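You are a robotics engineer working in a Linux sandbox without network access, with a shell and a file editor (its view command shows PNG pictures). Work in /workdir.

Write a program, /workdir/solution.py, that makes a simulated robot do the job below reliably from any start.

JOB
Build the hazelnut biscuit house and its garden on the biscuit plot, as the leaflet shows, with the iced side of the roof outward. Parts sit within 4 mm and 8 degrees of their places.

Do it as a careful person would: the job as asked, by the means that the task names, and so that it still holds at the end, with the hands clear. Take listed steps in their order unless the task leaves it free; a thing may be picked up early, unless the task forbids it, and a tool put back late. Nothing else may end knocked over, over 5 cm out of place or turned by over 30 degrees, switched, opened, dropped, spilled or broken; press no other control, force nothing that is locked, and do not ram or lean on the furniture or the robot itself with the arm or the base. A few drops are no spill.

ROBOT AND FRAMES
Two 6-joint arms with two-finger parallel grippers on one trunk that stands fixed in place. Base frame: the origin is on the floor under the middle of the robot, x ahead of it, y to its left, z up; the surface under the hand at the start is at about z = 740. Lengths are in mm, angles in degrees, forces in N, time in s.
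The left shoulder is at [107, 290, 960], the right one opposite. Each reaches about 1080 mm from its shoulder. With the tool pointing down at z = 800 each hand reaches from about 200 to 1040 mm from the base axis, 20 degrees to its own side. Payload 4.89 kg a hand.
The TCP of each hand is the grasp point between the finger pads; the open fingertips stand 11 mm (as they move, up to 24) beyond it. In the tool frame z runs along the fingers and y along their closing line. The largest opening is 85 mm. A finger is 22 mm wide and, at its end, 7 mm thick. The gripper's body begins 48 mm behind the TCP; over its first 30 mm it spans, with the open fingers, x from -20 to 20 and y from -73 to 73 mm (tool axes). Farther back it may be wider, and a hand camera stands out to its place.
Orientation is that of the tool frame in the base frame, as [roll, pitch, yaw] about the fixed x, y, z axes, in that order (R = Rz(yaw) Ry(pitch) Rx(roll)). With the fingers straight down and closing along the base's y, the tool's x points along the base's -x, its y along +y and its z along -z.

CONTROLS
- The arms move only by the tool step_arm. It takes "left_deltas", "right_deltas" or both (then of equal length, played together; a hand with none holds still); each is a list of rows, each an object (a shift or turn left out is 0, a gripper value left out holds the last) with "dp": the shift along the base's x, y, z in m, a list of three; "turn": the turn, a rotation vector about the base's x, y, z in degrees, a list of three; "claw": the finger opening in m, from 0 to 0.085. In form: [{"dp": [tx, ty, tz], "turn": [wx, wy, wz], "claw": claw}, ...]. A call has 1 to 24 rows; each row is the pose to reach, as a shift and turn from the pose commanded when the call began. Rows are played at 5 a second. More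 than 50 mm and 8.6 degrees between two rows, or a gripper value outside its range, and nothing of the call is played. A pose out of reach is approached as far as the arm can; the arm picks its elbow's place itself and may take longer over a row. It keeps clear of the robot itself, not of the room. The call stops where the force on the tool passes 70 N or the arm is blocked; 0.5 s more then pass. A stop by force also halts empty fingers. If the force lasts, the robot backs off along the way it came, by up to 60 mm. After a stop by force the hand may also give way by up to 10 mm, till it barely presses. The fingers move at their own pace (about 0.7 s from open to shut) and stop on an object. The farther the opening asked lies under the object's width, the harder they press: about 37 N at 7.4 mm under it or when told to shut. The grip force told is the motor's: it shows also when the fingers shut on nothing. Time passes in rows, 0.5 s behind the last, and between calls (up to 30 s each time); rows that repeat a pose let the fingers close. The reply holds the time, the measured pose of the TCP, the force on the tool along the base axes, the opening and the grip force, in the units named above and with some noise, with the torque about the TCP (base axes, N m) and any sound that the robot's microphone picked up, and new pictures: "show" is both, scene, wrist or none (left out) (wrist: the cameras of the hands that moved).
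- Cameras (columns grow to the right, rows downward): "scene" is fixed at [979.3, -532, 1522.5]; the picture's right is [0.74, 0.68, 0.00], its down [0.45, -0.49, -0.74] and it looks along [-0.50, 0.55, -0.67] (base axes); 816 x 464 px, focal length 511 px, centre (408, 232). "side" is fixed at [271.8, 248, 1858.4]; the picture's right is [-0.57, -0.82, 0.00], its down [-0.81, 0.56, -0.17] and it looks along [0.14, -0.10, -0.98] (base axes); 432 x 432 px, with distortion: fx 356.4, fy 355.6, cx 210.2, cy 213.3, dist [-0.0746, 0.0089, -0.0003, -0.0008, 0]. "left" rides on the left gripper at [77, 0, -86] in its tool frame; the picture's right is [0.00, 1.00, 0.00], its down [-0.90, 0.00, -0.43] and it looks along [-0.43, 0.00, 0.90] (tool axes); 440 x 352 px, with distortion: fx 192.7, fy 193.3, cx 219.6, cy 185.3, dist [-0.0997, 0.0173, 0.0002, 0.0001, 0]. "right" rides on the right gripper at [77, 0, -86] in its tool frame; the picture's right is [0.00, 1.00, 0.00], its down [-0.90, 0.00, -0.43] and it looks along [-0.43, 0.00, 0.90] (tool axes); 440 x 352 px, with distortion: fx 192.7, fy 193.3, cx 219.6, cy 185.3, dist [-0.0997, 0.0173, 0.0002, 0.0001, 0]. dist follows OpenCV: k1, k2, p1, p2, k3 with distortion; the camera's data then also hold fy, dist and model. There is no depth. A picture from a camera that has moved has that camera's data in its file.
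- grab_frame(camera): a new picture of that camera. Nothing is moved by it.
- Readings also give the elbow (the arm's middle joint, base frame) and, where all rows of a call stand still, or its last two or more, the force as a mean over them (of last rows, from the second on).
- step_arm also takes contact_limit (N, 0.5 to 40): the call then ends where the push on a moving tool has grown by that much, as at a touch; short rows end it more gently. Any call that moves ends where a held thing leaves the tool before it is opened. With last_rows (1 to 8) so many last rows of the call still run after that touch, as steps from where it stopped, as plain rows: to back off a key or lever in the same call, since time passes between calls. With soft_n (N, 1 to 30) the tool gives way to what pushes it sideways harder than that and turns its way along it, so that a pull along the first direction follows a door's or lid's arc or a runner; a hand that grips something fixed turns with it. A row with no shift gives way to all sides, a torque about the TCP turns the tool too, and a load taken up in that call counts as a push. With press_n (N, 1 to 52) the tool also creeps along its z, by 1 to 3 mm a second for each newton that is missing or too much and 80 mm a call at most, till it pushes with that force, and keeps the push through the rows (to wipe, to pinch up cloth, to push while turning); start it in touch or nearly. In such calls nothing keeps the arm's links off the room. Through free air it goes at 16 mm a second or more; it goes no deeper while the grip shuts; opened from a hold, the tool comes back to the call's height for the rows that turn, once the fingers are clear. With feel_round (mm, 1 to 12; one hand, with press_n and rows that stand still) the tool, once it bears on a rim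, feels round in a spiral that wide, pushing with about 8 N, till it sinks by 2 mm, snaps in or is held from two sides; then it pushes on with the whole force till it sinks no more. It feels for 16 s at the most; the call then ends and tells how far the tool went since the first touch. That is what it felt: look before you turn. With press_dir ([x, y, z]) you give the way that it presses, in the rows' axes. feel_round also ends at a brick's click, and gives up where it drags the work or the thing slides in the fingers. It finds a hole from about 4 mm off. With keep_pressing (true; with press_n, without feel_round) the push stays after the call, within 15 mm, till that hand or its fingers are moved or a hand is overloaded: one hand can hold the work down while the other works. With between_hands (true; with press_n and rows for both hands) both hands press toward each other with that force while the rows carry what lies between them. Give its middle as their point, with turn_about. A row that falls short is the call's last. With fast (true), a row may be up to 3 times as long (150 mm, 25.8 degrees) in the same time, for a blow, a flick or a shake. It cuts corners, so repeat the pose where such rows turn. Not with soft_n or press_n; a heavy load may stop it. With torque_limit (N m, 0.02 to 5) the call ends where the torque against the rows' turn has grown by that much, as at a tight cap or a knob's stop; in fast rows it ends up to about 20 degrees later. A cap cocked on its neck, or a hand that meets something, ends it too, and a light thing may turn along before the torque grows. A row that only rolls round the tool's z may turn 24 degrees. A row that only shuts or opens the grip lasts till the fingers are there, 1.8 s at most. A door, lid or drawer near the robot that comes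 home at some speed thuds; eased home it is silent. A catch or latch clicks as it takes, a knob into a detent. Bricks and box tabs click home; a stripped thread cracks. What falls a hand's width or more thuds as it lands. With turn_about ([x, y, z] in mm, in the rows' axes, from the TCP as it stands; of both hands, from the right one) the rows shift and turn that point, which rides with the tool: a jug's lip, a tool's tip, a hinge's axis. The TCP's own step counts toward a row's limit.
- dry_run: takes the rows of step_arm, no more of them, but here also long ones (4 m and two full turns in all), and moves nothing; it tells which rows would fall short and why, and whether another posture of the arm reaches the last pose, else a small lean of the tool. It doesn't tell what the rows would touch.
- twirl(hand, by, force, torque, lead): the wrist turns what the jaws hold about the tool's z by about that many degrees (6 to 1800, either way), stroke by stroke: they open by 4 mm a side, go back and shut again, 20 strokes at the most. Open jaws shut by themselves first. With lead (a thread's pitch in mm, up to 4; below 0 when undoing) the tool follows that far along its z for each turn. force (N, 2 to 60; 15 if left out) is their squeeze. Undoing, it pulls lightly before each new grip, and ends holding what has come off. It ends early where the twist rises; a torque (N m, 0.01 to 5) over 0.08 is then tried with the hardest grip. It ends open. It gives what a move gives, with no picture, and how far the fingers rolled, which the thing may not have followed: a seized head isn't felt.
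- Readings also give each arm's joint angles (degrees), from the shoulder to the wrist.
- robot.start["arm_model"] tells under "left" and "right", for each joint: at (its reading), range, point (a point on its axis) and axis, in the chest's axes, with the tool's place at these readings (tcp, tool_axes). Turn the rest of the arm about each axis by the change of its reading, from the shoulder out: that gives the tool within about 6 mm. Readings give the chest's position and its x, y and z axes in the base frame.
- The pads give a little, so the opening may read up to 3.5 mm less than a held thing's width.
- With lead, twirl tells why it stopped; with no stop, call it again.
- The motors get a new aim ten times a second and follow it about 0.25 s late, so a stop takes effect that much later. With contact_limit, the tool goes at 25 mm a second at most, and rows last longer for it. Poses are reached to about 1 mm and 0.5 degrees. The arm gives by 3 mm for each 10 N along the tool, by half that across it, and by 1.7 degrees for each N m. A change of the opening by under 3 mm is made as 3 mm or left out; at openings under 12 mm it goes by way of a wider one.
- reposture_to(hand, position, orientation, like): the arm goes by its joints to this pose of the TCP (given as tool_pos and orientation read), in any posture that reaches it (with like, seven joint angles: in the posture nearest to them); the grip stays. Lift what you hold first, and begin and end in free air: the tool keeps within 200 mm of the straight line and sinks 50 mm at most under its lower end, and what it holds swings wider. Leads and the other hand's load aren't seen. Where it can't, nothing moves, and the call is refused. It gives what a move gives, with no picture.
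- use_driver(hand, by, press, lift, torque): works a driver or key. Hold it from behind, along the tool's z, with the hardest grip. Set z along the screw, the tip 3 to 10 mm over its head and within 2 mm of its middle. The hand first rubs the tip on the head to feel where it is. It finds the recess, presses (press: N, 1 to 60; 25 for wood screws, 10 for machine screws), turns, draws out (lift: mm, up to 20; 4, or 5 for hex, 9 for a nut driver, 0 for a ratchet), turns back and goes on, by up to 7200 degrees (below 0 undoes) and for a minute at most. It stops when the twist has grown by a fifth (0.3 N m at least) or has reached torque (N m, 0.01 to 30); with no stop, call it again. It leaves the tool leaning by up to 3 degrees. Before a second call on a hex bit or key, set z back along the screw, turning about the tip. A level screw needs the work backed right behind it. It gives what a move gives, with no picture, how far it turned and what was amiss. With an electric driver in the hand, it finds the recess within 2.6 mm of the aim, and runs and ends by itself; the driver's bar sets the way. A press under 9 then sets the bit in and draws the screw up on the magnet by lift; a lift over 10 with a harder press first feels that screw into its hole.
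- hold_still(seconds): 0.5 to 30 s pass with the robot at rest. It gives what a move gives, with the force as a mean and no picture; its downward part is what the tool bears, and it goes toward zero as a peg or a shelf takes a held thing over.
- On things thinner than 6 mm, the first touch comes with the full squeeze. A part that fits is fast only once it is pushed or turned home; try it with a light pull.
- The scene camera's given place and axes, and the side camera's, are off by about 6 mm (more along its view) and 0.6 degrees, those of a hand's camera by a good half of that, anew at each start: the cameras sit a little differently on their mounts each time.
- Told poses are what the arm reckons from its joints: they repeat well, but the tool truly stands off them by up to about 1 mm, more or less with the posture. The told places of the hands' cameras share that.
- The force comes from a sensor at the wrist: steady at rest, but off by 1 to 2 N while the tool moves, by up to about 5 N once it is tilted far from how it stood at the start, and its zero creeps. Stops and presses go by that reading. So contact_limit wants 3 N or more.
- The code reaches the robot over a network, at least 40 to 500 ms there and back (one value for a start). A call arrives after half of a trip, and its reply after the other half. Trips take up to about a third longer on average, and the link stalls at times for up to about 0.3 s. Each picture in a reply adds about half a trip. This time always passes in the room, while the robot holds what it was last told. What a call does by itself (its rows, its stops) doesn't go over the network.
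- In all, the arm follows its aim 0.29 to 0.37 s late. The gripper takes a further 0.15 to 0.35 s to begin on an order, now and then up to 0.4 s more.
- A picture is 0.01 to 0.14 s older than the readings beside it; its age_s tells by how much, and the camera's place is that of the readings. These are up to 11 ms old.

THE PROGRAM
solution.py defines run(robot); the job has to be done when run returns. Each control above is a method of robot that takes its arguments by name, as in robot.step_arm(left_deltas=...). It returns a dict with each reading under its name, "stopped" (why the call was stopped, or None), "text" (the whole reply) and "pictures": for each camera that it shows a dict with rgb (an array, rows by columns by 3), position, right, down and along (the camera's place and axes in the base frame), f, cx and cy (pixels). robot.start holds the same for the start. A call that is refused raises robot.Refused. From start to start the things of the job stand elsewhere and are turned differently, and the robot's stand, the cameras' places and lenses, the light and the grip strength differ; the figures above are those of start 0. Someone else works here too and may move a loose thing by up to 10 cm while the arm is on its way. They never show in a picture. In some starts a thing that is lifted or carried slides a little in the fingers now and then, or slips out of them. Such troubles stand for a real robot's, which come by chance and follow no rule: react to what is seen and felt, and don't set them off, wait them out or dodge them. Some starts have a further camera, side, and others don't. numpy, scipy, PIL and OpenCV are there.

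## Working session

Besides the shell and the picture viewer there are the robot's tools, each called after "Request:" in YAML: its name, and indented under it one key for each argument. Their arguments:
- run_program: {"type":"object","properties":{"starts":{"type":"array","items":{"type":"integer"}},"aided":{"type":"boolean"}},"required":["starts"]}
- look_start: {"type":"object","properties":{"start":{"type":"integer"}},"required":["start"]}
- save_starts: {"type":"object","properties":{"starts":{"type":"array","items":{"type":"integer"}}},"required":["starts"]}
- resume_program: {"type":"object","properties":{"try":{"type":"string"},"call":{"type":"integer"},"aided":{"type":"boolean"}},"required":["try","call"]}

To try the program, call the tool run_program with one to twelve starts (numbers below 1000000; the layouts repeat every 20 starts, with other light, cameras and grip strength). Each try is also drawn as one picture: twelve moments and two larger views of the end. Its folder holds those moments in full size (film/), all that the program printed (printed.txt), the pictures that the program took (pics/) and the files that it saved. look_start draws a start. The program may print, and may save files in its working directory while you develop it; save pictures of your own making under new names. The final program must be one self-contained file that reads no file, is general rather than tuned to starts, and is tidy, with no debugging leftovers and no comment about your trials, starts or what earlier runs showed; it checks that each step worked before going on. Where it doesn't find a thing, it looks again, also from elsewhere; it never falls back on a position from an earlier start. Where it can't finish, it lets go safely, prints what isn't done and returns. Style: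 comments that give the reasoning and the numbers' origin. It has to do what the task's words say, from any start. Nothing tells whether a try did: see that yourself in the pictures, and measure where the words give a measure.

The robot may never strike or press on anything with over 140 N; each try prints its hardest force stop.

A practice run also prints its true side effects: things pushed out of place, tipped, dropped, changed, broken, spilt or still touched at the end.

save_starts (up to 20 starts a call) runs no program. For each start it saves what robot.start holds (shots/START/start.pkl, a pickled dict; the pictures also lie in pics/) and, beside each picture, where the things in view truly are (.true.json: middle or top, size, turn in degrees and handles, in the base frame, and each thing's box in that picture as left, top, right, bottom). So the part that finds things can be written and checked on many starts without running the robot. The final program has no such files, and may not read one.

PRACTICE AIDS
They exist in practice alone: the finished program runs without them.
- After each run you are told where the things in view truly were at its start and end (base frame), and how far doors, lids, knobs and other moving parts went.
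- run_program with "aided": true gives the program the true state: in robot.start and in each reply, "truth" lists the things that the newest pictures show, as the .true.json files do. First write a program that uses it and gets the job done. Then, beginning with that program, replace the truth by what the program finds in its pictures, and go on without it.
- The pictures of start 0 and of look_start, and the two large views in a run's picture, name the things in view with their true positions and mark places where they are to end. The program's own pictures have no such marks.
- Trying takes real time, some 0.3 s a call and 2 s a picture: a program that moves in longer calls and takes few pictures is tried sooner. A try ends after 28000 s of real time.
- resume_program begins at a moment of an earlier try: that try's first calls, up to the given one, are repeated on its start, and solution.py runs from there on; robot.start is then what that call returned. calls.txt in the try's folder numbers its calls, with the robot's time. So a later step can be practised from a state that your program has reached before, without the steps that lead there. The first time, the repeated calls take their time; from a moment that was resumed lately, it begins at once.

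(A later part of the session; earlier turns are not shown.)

```bash
cd /workdir; ls; ls dev dev/parts; wc -l dev/parts/*; cat dev/parts/10_geo.py
```

```text
dev
pics
runs
shots
solution.py
start0
v
dev:
AB1.pkl
all.py
ba.py
cal.py
col.pkl
dv.py
geo.py
lay.py
leaf.py
lib.py
m1.pkl
mm.pkl
mont.py
ortho.py
parts
q1.pkl
rect.py
t1.py
t2.py
t3.py
t4.py
t5.py
t6.py

dev/parts:
10_geo.py
20_see.py
25_fit.py
30_world.py
40_arm.py
50_plan.py
  239 dev/parts/10_geo.py
  100 dev/parts/20_see.py
  152 dev/parts/25_fit.py
  113 dev/parts/30_world.py
  189 dev/parts/40_arm.py
  204 dev/parts/50_plan.py
  997 total
import itertools

import cv2
import numpy as np
from scipy.ndimage import maximum_filter
from scipy.spatial.transform import Rotation

# ----------------------------------------------------------------------------- frames

def frame(position=(0, 0, 0), axes=None):
    pose = np.eye(4)
    pose[:3, 3] = position
    if axes is not None:
        pose[:3, :3] = axes
    return pose


def shift(x=0.0, y=0.0, z=0.0):
    return frame((x, y, z))


def turn(x=0.0, y=0.0, z=0.0):
    """The frame of a rotation vector in degrees."""
    return frame(axes=cv2.Rodrigues(np.radians([x, y, z]).astype(float))[0])


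def nudge(step):
    """The frame of a six-vector: shift, then rotation vector."""
    return shift(*step[:3]) @ turn(*step[3:])


def inverse(pose):
    return frame(-pose[:3, 3] @ pose[:3, :3], pose[:3, :3].T)


def carry(pose, points):
    return np.asarray(points, float) @ pose[:3, :3].T + pose[:3, 3]


def between(start, goal):
    """Shift and rotation vector, along the outer axes, that take one pose to another."""
    spin = Rotation.from_matrix(goal[:3, :3] @ start[:3, :3].T).as_rotvec(degrees=True)
    return goal[:3, 3] - start[:3, 3], spin


def moved(pose, by, spin=(0, 0, 0)):
    return frame(pose[:3, 3] + by, turn(*spin)[:3, :3] @ pose[:3, :3])


def unit(vectors):
    return vectors / np.maximum(np.linalg.norm(vectors, axis=-1, keepdims=True), 1e-9)


def grid(*axes):
    return np.stack(np.meshgrid(*axes, indexing="ij"), -1).reshape(-1, len(axes)).astype(float)


def span(limit, step):
    count = int(round(limit / step))
    return np.arange(-count, count + 1) * step


def lookup(image, points):
    """Bilinear samples of an image at (column, row) points of any shape."""
    flat = np.asarray(points, np.float32).reshape(-1, 2)
    padded = np.vstack([flat, np.zeros((1024 - len(flat) % 1024, 2), np.float32)])
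    values = cv2.remap(image, padded.reshape(-1, 1024, 2), None, cv2.INTER_LINEAR,
                       borderMode=cv2.BORDER_REPLICATE)
    return values.reshape(len(padded), -1)[:len(flat)].reshape(points.shape[:-1] + image.shape[2:])


# ----------------------------------------------------------------------------- shapes

PANEL = np.array([[1, 0, 0], [0, 0, -1], [0, 1, 0]], float)    # outline in x-z, thickness along y


class Shape:
    """A prism: an outline with holes, drawn out from `low` to `high`."""

    MARGIN = 40

    def __init__(self, loops, low, high, colour=None, axes=np.eye(3), pitch=3.0):
        self.colour, self.low, self.high, self.axes = colour, low, high, axes
        self.loops = []
        for index, loop in enumerate(loops):
            loop = np.array(loop, float)
            anticlockwise = cv2.contourArea(loop.astype(np.float32), True) > 0
            self.loops.append(loop if anticlockwise == (index == 0) else loop[::-1])
        self.starts = np.vstack(self.loops)
        self.sides = np.vstack([np.roll(loop, -1, 0) - loop for loop in self.loops])
        self.least = np.append(self.starts.min(0), low)
        self.most = np.append(self.starts.max(0), high)
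        self.centre = axes @ (self.least + self.most) / 2
        self.radius = np.linalg.norm(self.most - self.least) / 2
        self._make_field()
        self._make_edges(pitch)

    def _make_field(self):
        """Signed distance to the outline, in half millimetre cells."""
        self.corner = self.least[:2] - self.MARGIN
        size = np.ceil((self.most[:2] + self.MARGIN - self.corner) * 2).astype(int)
        mask = np.zeros(size[::-1], np.uint8)
        cv2.fillPoly(mask, [np.round((loop - self.corner) * 32).astype(np.int32) for loop in self.loops],
                     1, shift=4)
        outside, inside = (cv2.distanceTransform(m, cv2.DIST_L2, 5) for m in (1 - mask, mask))
        self.field = np.where(mask > 0, 1 - inside, outside).astype(np.float32) / 2

    def _make_edges(self, pitch):
        """Points along all edges, each with its direction and the normals of its two faces."""
        def stations(length):
            count = max(1, round(length / pitch))
            return (np.arange(count) + 0.5) / count

        up, rows = np.array([0, 0, 1.0]), []
        for loop in self.loops:
            sides = np.roll(loop, -1, 0) - loop
            normals = unit(np.c_[sides[:, 1], -sides[:, 0], np.zeros(len(loop))])
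            for start, side, normal, before in zip(loop, sides, normals, np.roll(normals, 1, 0)):
                for share in stations(np.linalg.norm(side)):
                    for height, face in ((self.low, -up), (self.high, up)):
                        rows.append([[*(start + share * side), height], unit(np.append(side, 0)), face, normal])
                if np.cross(before, normal)[2] > 0.05:
                    for share in stations(self.high - self.low):
                        rows.append([[*start, self.low + share * (self.high - self.low)], up, before, normal])
        self.points, self.tangents, self.normals_a, self.normals_b = np.swapaxes(rows, 0, 1) @ self.axes.T
        flat = grid(*(a + stations(b - a) * (b - a) for a, b in zip(self.least[:2], self.most[:2])))
        flat = flat[self.outline_distance(flat) < -1]
        levels = self.low + stations((self.high - self.low) / 2.5) * (self.high - self.low)
        self.core = np.vstack([np.c_[flat, np.full(len(flat), z)] for z in levels]) @ self.axes.T

    def outline_distance(self, flat):
        return lookup(self.field, (flat - self.corner) * 2)

    def distance(self, points):
        """Signed distance to the solid; it levels off at MARGIN."""
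        local = points @ self.axes
        across = self.outline_distance(local[..., :2])
        along = np.maximum(self.low - local[..., 2], local[..., 2] - self.high)
        return (np.hypot(np.maximum(across, 0), np.maximum(along, 0))
                + np.minimum(np.maximum(across, along), 0))

    def ray_hits(self, origin, rays):
        """How far each ray runs till it meets the solid, inf where it misses."""
        origin, rays = origin @ self.axes, rays @ self.axes
        depth = np.full(len(rays), np.inf)
        with np.errstate(divide="ignore", invalid="ignore"):
            a, b = (self.least - origin) / rays, (self.most - origin) / rays
            enter, leave = np.minimum(a, b), np.maximum(a, b)
            near = np.flatnonzero((enter.max(1) <= leave.min(1)) & (leave.min(1) > 0))
            if not len(near):
                return depth
            rays, enter, leave = rays[near, :2], enter[near, 2], leave[near, 2]
            on_cap = self.outline_distance(origin[:2] + np.clip(enter, -1e4, 1e4)[:, None] * rays) < 0
            gap = self.starts - origin[:2]
            skew = rays[:, :1] * self.sides[:, 1] - rays[:, 1:] * self.sides[:, 0]
            run = (gap[:, 0] * self.sides[:, 1] - gap[:, 1] * self.sides[:, 0]) / skew
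            share = (gap[:, 0] * rays[:, 1:] - gap[:, 1] * rays[:, :1]) / skew
            on_side = (share >= 0) & (share <= 1) & (run >= np.maximum(enter, 0)[:, None]) & (run <= leave[:, None])
        depth[near] = np.where(on_cap & (enter > 0), enter, np.where(on_side, run, np.inf).min(1))
        return depth


def box(x, y, width, height):
    return [(x + a * width / 2, y + b * height / 2) for a, b in ((-1, -1), (1, -1), (1, 1), (-1, 1))]


def arc(x, y, radius, degrees):
    return [(x + radius * np.cos(a), y + radius * np.sin(a)) for a in np.radians(degrees)]


def ring(x, y, radius, corners=16):
    return arc(x, y, radius, (np.arange(corners) + 0.5) * 360 / corners)


def panel(right_half, colour, holes=()):
    """A symmetric biscuit panel, 7 mm thick, from the right half of its outline."""
    left_half = [(-x, z) for x, z in right_half[::-1] if x > 0]
    return Shape([list(right_half) + left_half, *holes], -3.5, 3.5, colour, PANEL)


def tab(half):
    return [(half - 2, -9), (half, -7), (half, 0)]


# Sizes as measured in rectified hand camera pictures.  A part's z = 0 is the level at which
# it stands on the biscuit (for the roof its middle, for a crown the foot's level).
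GABLE = [(41.9, 0), (43.9, 2), (43.9, 34), (52.1, 34), (52.1, 2), (54.1, 0), (64, 0), (64, 56), (40.6, 79.4),
         (47.7, 86.5), (47.7, 89.3), (40.3, 96.7), (37.5, 96.7), (30.4, 89.6), (0, 120)]
ARCH = np.linspace(0, 75, 6)
SHAPES = {
    "wall": panel(tab(30) + [(62, 0), (62, 65), (52.1, 65), (50.1, 63), (50.1, 33.5), (41.9, 33.5), (41.9, 63),
                             (39.9, 65)], "orange"),
    "doorway gable": panel([(0, 47)] + arc(0, 33, 14, ARCH[::-1]) + [(14, 0)] + GABLE, "orange"),
    "window gable": panel(GABLE, "orange", [ring(0, 64.5, 12.5, 12)]),
    "door": panel(tab(10) + [(14, 0)] + arc(0, 31, 14, ARCH) + [(0, 45)], "dark"),
    "roof": panel([(68, -48.5), (68, 48.5)], "dark", [box(x, 0, 8.8, 16) for x in (-46, 46)]),
    "foot": panel(tab(13) + [(26, 0), (26, 3), (17, 21.5), (21, 21.5), (11.5, 46), (6, 46), (4, 44), (4, 23)],
                  "green"),
    "crown": panel([(4, 24), (4, 2), (6, 0), (26, 0), (26, 3), (17.5, 22), (21.5, 22), (12, 46), (15, 46),
                    (2, 76)], "green"),
    "fence": panel(tab(20) + [(30, 0), (30, 25), (22.5, 32), (15, 25), (7.5, 32), (0, 25)], "orange"),
    "post": Shape([ring(0, 0, 6)], -9, 46, "golden"),
    "roll": Shape([ring(0, 0, 6)], -64, 64, "golden"),
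    "chimney": Shape([box(0, 0, 18, 18)], -9, 121, "pale"),
}
SLOTS = [(-48, 15, 8, 61), (48, 15, 8, 61), (-112, 60, 27, 8), (112, 60, 27, 8), (32, 100, 19, 19),
         (-132, -35, 8, 41), (132, -35, 8, 41), (-85, -100, 41, 8), (85, -100, 41, 8), (-20, -51, 8, 21)]
BISCUIT = Shape([box(0, 0, 300, 240)] + [box(*slot) for slot in SLOTS]
                + [ring(x, -100, 7, 8) for x in (-26, 26)], -10, 0, "biscuit", pitch=4.0)
BOARD = Shape([box(0, 0, 320, 260)], -20, -10, pitch=8.0)


class Body:
    def __init__(self, kind, shape, pose):
        self.kind, self.shape, self.pose = kind, shape, pose

    def at(self, pose):
        return Body(self.kind, self.shape, pose)

    @property
    def centre(self):
        return carry(self.pose, self.shape.centre)

    def distance(self, points):
        return self.shape.distance(carry(inverse(self.pose), points))


def part(kind, pose):
    return Body(kind, SHAPES[kind], pose)


def first_hits(bodies, origin, rays):
    """For each ray the distance to the nearest body, and that body's index (-1 for none)."""
    depths = [np.full(len(rays), 1e9)]
    for body in bodies:
        back = inverse(body.pose)
        depths.append(body.shape.ray_hits(carry(back, origin), rays @ back[:3, :3].T))
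    return np.min(depths, 0), np.argmin(depths, 0) - 1
```

```bash
cd /workdir; cat dev/parts/20_see.py dev/parts/25_fit.py dev/parts/30_world.py
```

```text
# ----------------------------------------------------------------------------- the gripper

def gripper_boxes(opening):
    """The hand as boxes (least corner, most corner) in the tool frame.

    The jaws swing on links, so the tips come 13 mm forward as they shut.  The widths were
    measured in pictures of one hand taken by the other.
    """
    half, tip = opening / 2, fingertip(opening)
    boxes = [((-20, -45, -75), (20, 45, -48)), ((-38, -42, -150), (38, 42, -75)),
             ((-57, -18, -122), (-30, 18, -83)), ((38, -22, -116), (100, 22, -83))]
    knuckle = min(half + 31, 68)
    for x, inner, outer, back, front in (
            (11, half, half + 7, 38, 0), (7.5, half, half + 14, 40, 6),
            (15, half + 4, half + 22, 47, 38), (16, half + 4, knuckle + 3, 58, 44),
            (19, 6, (knuckle + 70) / 2 + 3, 72, 58), (19.5, 6, 68, 100, 72)):
        for a, b in ((inner, outer), (-outer, -inner)):
            boxes.append(((-x, a, tip - back), (x, b, tip - front)))
    return np.array(boxes, float)


def fingertip(opening):
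    """How far the tips stand beyond the TCP: 11 mm open, 24.5 mm shut, along the links' arc."""
    return float(np.interp(opening, [0, 12, 30, 50, 70, 85], [24.5, 24.5, 23.3, 20.5, 15.8, 11]))


# ----------------------------------------------------------------------------- pictures

class View:
    """A picture with its camera; `mount` is the correction found for the camera's told pose."""

    def __init__(self, picture, mount=np.eye(4), hands=(), tint=(0.0, 0.0)):
        self.rgb = np.asarray(picture["rgb"], np.float32)
        self.told = frame(picture["position"], np.array([picture[k] for k in ("right", "down", "along")], float).T)
        self.mount, self.tint = mount, tint
        self.focal = np.array([picture["f"], picture.get("fy", picture["f"])], float)
        self.middle = np.array([picture["cx"], picture["cy"]], float)
        self.distortion = np.array(picture.get("dist", [0] * 5), float)
        self.maps = {}
        self.clear = self._mask(hands)

    @property
    def pose(self):
        return self.told @ self.mount

    def project(self, points, camera=None):
        local = carry(inverse(self.pose if camera is None else camera), points)
        flat = np.clip(local[..., :2] / np.maximum(local[..., 2:], 1e-3), -3, 3)
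        x, y = flat[..., 0], flat[..., 1]
        r2 = x * x + y * y
        k1, k2, p1, p2, _ = self.distortion
        skew = np.stack([2 * p1 * x * y + p2 * (r2 + 2 * x * x), p1 * (r2 + 2 * y * y) + 2 * p2 * x * y], -1)
        near = np.minimum(r2, 3.0)                  # the lens model holds only inside the picture
        return (flat * (1 + k1 * near + k2 * near * near)[..., None] + skew) * self.focal + self.middle

    def hues(self):
        """Log red/green, log blue/green and log brightness, each about 0 on the table's wood."""
        logs = np.log(cv2.GaussianBlur(self.rgb, (0, 0), 0.6) + 8)
        green = logs[..., 1]
        return (logs[..., 0] - green - 0.125 - self.tint[0], logs[..., 2] - green + 0.24 - self.tint[1],
                green - np.percentile(green[self.clear > 0], 70))

    def likeness(self, colour):
        """For each pixel, from 0 to 1, how well it fits a kind of biscuit.

        All the wood lies on the line red = -blue / 2, lit or shaded.  Orange and chocolate
        lie 0.12 and 0.17 to its red side, green far to the other, and the golden rods are
        0.24 less blue than the table.  The pale wafer differs from wood in brightness alone.
        """
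        if not self.maps:
            red, blue, light = self.hues()
            off_wood = red + blue / 2

            def ramp(value, zero, one):
                return np.clip((value - zero) / (one - zero), 0, 1)

            self.maps = {
                "biscuit": ramp(light, -1.3, 0.0),
                "orange": ramp(off_wood, 0.02, 0.09) * ramp(red, 0.07, 0.19) * ramp(blue, 0.0, -0.12),
                "dark": ramp(off_wood, 0.03, 0.11) * ramp(blue, -0.12, -0.02) * ramp(light, -0.1, -0.5),
                "green": ramp(off_wood, -0.12, -0.36),
                "golden": ramp(blue, -0.08, -0.24) * ramp(off_wood, 0.1, 0.03) * ramp(red, -0.1, -0.02)
                          * ramp(light, -1.0, -0.6),
                "pale": ramp(light, -0.6, 0.3) * ramp(blue, -0.14, -0.06)}
        return self.maps[colour]

    def _mask(self, hands):
        """1 where the picture shows the room, 0 on the hands and on the rim."""
        mask = np.zeros(self.rgb.shape[:2], np.uint8)
        for tool, opening in hands:
            for least, most in gripper_boxes(opening)[4:]:
                corners = self.project(carry(tool, grid(*zip(least, most))))
                cv2.fillConvexPoly(mask, cv2.convexHull(np.round(corners).astype(np.int32)), 1)
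            for least, most in gripper_boxes(opening)[:1]:
                corners = self.project(carry(tool, grid(*zip(least, most))))
                cv2.fillConvexPoly(mask, cv2.convexHull(np.round(corners).astype(np.int32)), 1)
        mask[[0, -1]] = mask[:, [0, -1]] = 1
        return 1 - cv2.dilate(mask, np.ones((7, 7), np.uint8)).astype(np.float32)


FAINT = ("golden", "pale")      # too like the plot or the wood to go by colour alone: any edge counts


class Outline:
    """The edge points of a body that a view shows, in the body's frame.

    A part counts with its silhouette only, since its faces differ little in shade; the
    plot counts with all rims of its top, since its slots are dark from every side.
    """

    def __init__(self, view, body, others):
        shape, eye = body.shape, view.pose[:3, 3]
        sight = carry(inverse(body.pose), eye) - shape.points
        is_plot = shape is BISCUIT
        if is_plot:
            keep, outward = shape.normals_a[:, 2] > 0.5, shape.normals_b
        else:
            keep = (shape.normals_a * sight).sum(1) * (shape.normals_b * sight).sum(1) < 0
            outward = shape.normals_a + shape.normals_b
        points, tangents, outward, sight = (a[keep] for a in (shape.points, shape.tangents, outward, sight))
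        aside = unit(np.cross(tangents, sight))
        aside *= np.sign((aside * outward).sum(1))[:, None]
        depth = np.linalg.norm(sight, axis=1)
        aside *= depth[:, None] / view.focal[0]                     # about one pixel

        pixels = view.project(carry(body.pose, points))
        along = view.project(carry(body.pose, points + tangents)) - pixels
        normals = unit(along[:, ::-1] * [1, -1])
        normals *= np.sign(((view.project(carry(body.pose, points + aside)) - pixels) * normals).sum(1))[:, None]
        keep = lookup(view.clear, pixels) > 0.9

        bodies = [body] + others
        hues = np.array([b.shape.colour for b in bodies] + [None], object)
        inner_depth, _ = first_hits(others, eye, unit(carry(body.pose, points - aside) - eye))
        outer_depth, outer = first_hits(others if is_plot else bodies, eye,
                                        unit(carry(body.pose, points + 2 * aside) - eye))
        keep &= np.minimum(inner_depth, outer_depth) > depth - 2
        if not is_plot:
            # The shadows between the racks' rails look like biscuit, so edges there are left out.
            keep &= (hues[outer] != shape.colour) & (hues[outer] != "rail")
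        self.view, self.body = view, body
        self.points, self.normals = points[keep], normals[keep]
        # Points crowd on foreshortened edges; under 3 pixels apart they tell the same.
        self.weights = np.minimum(np.linalg.norm(along[keep], axis=1), 1.0)

    def contrast(self, poses):
        """For each pose of the body, how much more the inside is like it than the outside."""
        likeness = self.view.likeness(self.body.shape.colour)
        pixels = self.view.project(self.points @ np.swapaxes(poses[:, :3, :3], 1, 2) + poses[:, None, :3, 3])
        step = 1.5 * self.normals
        score = lookup(likeness, pixels - step) - lookup(likeness, pixels + step)
        if self.body.shape.colour in FAINT:
            jump = lookup(self.view.rgb, pixels - step) - lookup(self.view.rgb, pixels + step)
            score = score / 2 + np.minimum(np.linalg.norm(jump, axis=-1) / 80, 0.5)
        return score @ self.weights

    def find(self, pixels, reach):
        """The edge next to each pixel, along its normal, and whether there is one."""
        steps = span(reach + 2, 0.5)
        spots = pixels[:, None] + self.normals[:, None] * steps[:, None]
        sideways = self.normals[:, None, ::-1] * [1, -1]
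        colours = sum(lookup(self.view.rgb, spots + k * sideways) for k in (-0.7, 0, 0.7)) / 3
        like = lookup(self.view.likeness(self.body.shape.colour), spots)
        strength = np.linalg.norm(colours[:, 2:] + np.roll(colours, -1, 1)[:, 2:]
                                  - colours[:, :-2] - np.roll(colours, 1, 1)[:, :-2], axis=2)[:, 2:-2] / 3
        before, here, after = strength[:, :-2], strength[:, 1:-1], strength[:, 2:]
        falls = (like[:, :-6] - like[:, 6:])[:, 1:-1]
        if self.body.shape.colour in FAINT:
            falls = np.maximum(falls, 0) + 0.3
        merit = ((here >= before) & (here > after) & (here > 5) & (falls > 0.15)) * falls * np.sqrt(here)
        merit = merit * np.exp(-0.5 * (steps[4:-4] / reach) ** 2)
        rows, best = np.arange(len(pixels)), merit.argmax(1)
        a, b, c = before[rows, best], here[rows, best], after[rows, best]
        offset = steps[4:-4][best] + 0.25 * np.clip((a - c) / np.minimum(a - 2 * b + c, -1e-6), -1, 1)
        return pixels + self.normals * offset[:, None], merit[rows, best] > 0


class Fit:
    """Moves a rigid group of bodies till their edges lie on those in the views."""

    def __init__(self, views, bodies, others=(), about=None):
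        self.views, self.first = views, bodies
        self.others = [b for b in others if b not in bodies]
        self.about = frame(bodies[0].centre, bodies[0].pose[:3, :3]) if about is None else about
        self.step = np.zeros(12)                    # of the group about `about`, of the camera
        self.support = self.seen = 0.0

    def change(self, step=None):
        return self.about @ nudge((self.step if step is None else step)[:6]) @ inverse(self.about)

    @property
    def pose(self):
        return self.change() @ self.first[0].pose

    def outlines(self):
        bodies = [b.at(self.change() @ b.pose) for b in self.first]
        return [(old, Outline(view, new, [b for b in bodies if b is not new] + self.others))
                for view in self.views for old, new in zip(self.first, bodies)]

    def search(self, *ranges):
        """Tries every step of a grid (six lists of values) and takes the best."""
        steps = self.step[:6] + grid(*ranges)
        changes = np.tile(np.eye(4), (len(steps), 1, 1))
        changes[:, :3, :3] = Rotation.from_rotvec(steps[:, 3:], degrees=True).as_matrix()
        changes[:, :3, 3] = steps[:, :3]
        changes = self.about @ changes @ inverse(self.about)
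        scores = sum(outline.contrast(changes @ body.pose) for body, outline in self.outlines())
        self.step[:6] = steps[np.argmax(scores)]
        return self

    def refine(self, spread, reaches=(3, 2, 1.5), mount=(0,) * 6):
        """Robust least squares; `spread` is how far each of the six steps may be off, 0 holds it.

        Afterwards `seen` is the length of outline in view, in points, and `support` the share
        of it that has an edge within a pixel.
        """
        spread = np.array([*spread, *mount], float)
        free, prior = np.flatnonzero(spread), self.step.copy()
        for reach in reaches:
            outlines = [(body, outline) for body, outline in self.outlines() if len(outline.points)]
            if not outlines:
                self.support = self.seen = 0.0
                return self

            def pixels(step):
                change, camera = self.change(step), nudge(step[6:])
                return [o.view.project(carry(change @ body.pose, o.points), o.view.pose @ camera)
                        for body, o in outlines]

            edges, found = (np.concatenate(a) for a in zip(
                *(o.find(p, reach) for (_, o), p in zip(outlines, pixels(self.step)))))
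            normals, weights = (np.concatenate(a) for a in zip(*((o.normals, o.weights) for _, o in outlines)))

            def misses(step):
                return ((np.concatenate(pixels(step)) - edges) * normals).sum(1)

            miss = misses(self.step)
            slopes = np.array([(misses(self.step + 0.05 * np.eye(12)[k]) - miss) / 0.05 for k in free])
            slopes, update = slopes.reshape(len(free), len(miss)), np.zeros(len(free))
            for scale in np.array([1.0, 0.6, 0.4, 0.3, 0.25]) * reach:
                # Neighbouring points share their errors, so each counts as good to one pixel only.
                trust = slopes * weights * found / (1 + ((miss + update @ slopes) / scale) ** 2) ** 2
                stiffness = 1 / spread[free] ** 2
                update = np.linalg.solve(trust @ slopes.T + np.diag(stiffness),
                                         stiffness * (prior - self.step)[free] - trust @ miss)
            self.step[free] += update
            self.seen = weights.sum()
            self.support = weights @ (found & (abs(miss + update @ slopes) < 1.0)) / self.seen
            self.miss = (miss + update @ slopes)[found]
        return self


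# ----------------------------------------------------------------------------- the kit

def rails(x, y, length):
    return [Shape([box(x + side * 7, y, 5, length)], 0, 8, "rail", pitch=5.0) for side in (-1, 1)]


def in_row(x, y, z):
    return shift(x, y, z) @ turn(z=-90)


# A rack's frame lies on its floor, 8 mm over the table, with x across its rows.  Each rack
# is listed as the parts that it is packed with and the wood that it is made of.
RACKS = [
    ([("wall", in_row(-127.5, 0, 9)), ("wall", in_row(-76.5, 0, 9)),
      ("roof", in_row(-25.5, 0, 48.5)), ("roof", in_row(25.5, 0, 48.5)),
      ("doorway gable", in_row(76.5, 0, 0)), ("window gable", in_row(127.5, 0, 0)),
      ("chimney", in_row(100, -100, 9))],
     [Shape([box(0, -24, 306, 212)], -8, 0, pitch=8.0), Shape([ring(100, -100, 18, 8)], 0, 10, "rail", pitch=5.0)]
     + [rail for x in np.arange(-127.5, 128, 51) for rail in rails(x, 0, 140)]),
    ([("roll", shift(-127.5, -30, 16) @ turn(90)), ("door", in_row(-76.5, -30, 9)),
      ("post", in_row(-127.5, 80, 9)), ("post", in_row(-76.5, 80, 9))]
     + [(kind, in_row(x, y, z)) for y in (-50, 50)
        for kind, x, z in (("fence", -25.5, 9), ("fence", 25.5, 9), ("foot", 76.5, 9), ("crown", 127.5, 0))],
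     [Shape([box(0, 0, 306, 218)], -8, 0, pitch=8.0)] + rails(-76.5, -30, 60)
     + [Shape([ring(x, 80, 12, 8)], 0, 10, "rail", pitch=5.0) for x in (-127.5, -76.5)]
     + [Shape([box(-127.5, y, 20, 8)], 0, 14, "rail", pitch=5.0) for y in (-65, 5)]
     + [rail for x in np.arange(-25.5, 128, 51) for rail in rails(x, 0, 200)])]


# ----------------------------------------------------------------------------- finding things

TABLE_AREA = ((260, 900), (-640, 640))      # x and y within the arms' reach


def sweep(views, pattern, height, area=TABLE_AREA, count=4):
    """The best poses of a pattern that stands level at a height, over all places and headings.

    The pattern is a list of (colour, points, weight).  Each colour's likeness is mapped onto
    level grids, so that the score of all places at once is a sum of shifted slices.
    """
    cell, pad = 4.0, 56
    xs, ys = (np.arange(low - pad * cell, high + pad * cell, cell) for low, high in area)
    flat, layers = grid(xs, ys), {}

    def layer(colour, level):
        if (colour, level) not in layers:
            total, seen = 0.0, 0.0
            for view in views:
                pixels = view.project(np.c_[flat, np.full(len(flat), height + level)])
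                clear = lookup(view.clear, pixels)
                total, seen = total + clear * lookup(view.likeness(colour), pixels), seen + clear
            unseen = 0.8 if colour == "biscuit" else 0.0       # the wood is nearly as bright
            mean = (total + 0.05 * unseen) / (seen + 0.05)
            layers[colour, level] = cv2.blur(mean.reshape(len(xs), len(ys)).astype(np.float32), (2, 2))
        return layers[colour, level]

    best = np.full((len(xs) - 2 * pad, len(ys) - 2 * pad), -np.inf, np.float32)
    heading = np.zeros_like(best)
    for yaw in np.arange(-180, 180, 3.0):
        score = np.zeros_like(best)
        for colour, points, weight in pattern:
            total = np.zeros_like(best)
            for x, y, z in carry(turn(z=yaw), points):
                i, j = pad + round(x / cell + 0.5), pad + round(y / cell + 0.5)
                total += layer(colour, 8 * round(z / 8))[i:i + best.shape[0], j:j + best.shape[1]]
            score += total * (weight / len(points))
        heading[score > best] = yaw
        best = np.maximum(best, score)
    peaks = np.argwhere(best == maximum_filter(best, 11))
    peaks = peaks[np.argsort(-best[tuple(peaks.T)])][:count]
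    return [shift(xs[pad + i], ys[pad + j], height) @ turn(z=heading[i, j]) for i, j in peaks]


def thinned(points, count):
    return points[np.random.default_rng(0).permutation(len(points))[:count]]


def plot_pattern():
    """Dark in the slots and on the board's rim, bright beside them."""
    flat = grid(span(168, 2), span(138, 2))
    edge = BISCUIT.outline_distance(flat)
    inside = (abs(flat) < (148, 118)).all(1)
    points = np.c_[flat, np.zeros(len(flat))]
    return [("biscuit", thinned(points[(edge > 2) & inside], 40), -1.0),
            ("biscuit", thinned(points[(abs(edge - 4) < 2) & ~inside], 50), -1.0),
            ("biscuit", thinned(points[abs(edge + 8) < 2], 70), 2.0)]


def parts_pattern(bodies):
    """Each colour where the parts have it, and not in the air over and around them."""
    pattern = []
    for colour in sorted({body.shape.colour for body in bodies} - set(FAINT)):
        own = [body for body in bodies if body.shape.colour == colour]
        points = np.vstack([thinned(carry(body.pose, body.shape.core), 16) for body in own])
        around = np.vstack([points + (x, y, 0) for x in (-60, 0, 60) for y in (-60, 0, 60)])
        around = around[(np.min([body.distance(around) for body in own], 0) > 35)
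                        & (np.linalg.norm(around[:, :2], axis=1) < 215)]
        pattern += [(colour, points, 1.0), (colour, thinned(around, 30), -0.5)]
    return pattern


def locate(views, bodies, pattern, height, others=(), area=TABLE_AREA):
    """Where a level group of bodies, given in its own frame, stands: (pose, support)."""
    results = []
    for guess in sweep(views, pattern, height, area):
        for start in (guess, guess @ turn(z=180)):
            fit = Fit(views, [b.at(start @ b.pose) for b in bodies], others, start)
            fit.search(span(12, 3), span(12, 3), [0], [0], [0], span(4.5, 1.5))
            fit.refine((5, 5, 2, 0, 0, 2), (3, 2))
            results.append((fit.change() @ start, fit.support * min(1.0, fit.seen / 150), fit.support * fit.seen))
    return max(results, key=lambda result: result[1])[:2]
```

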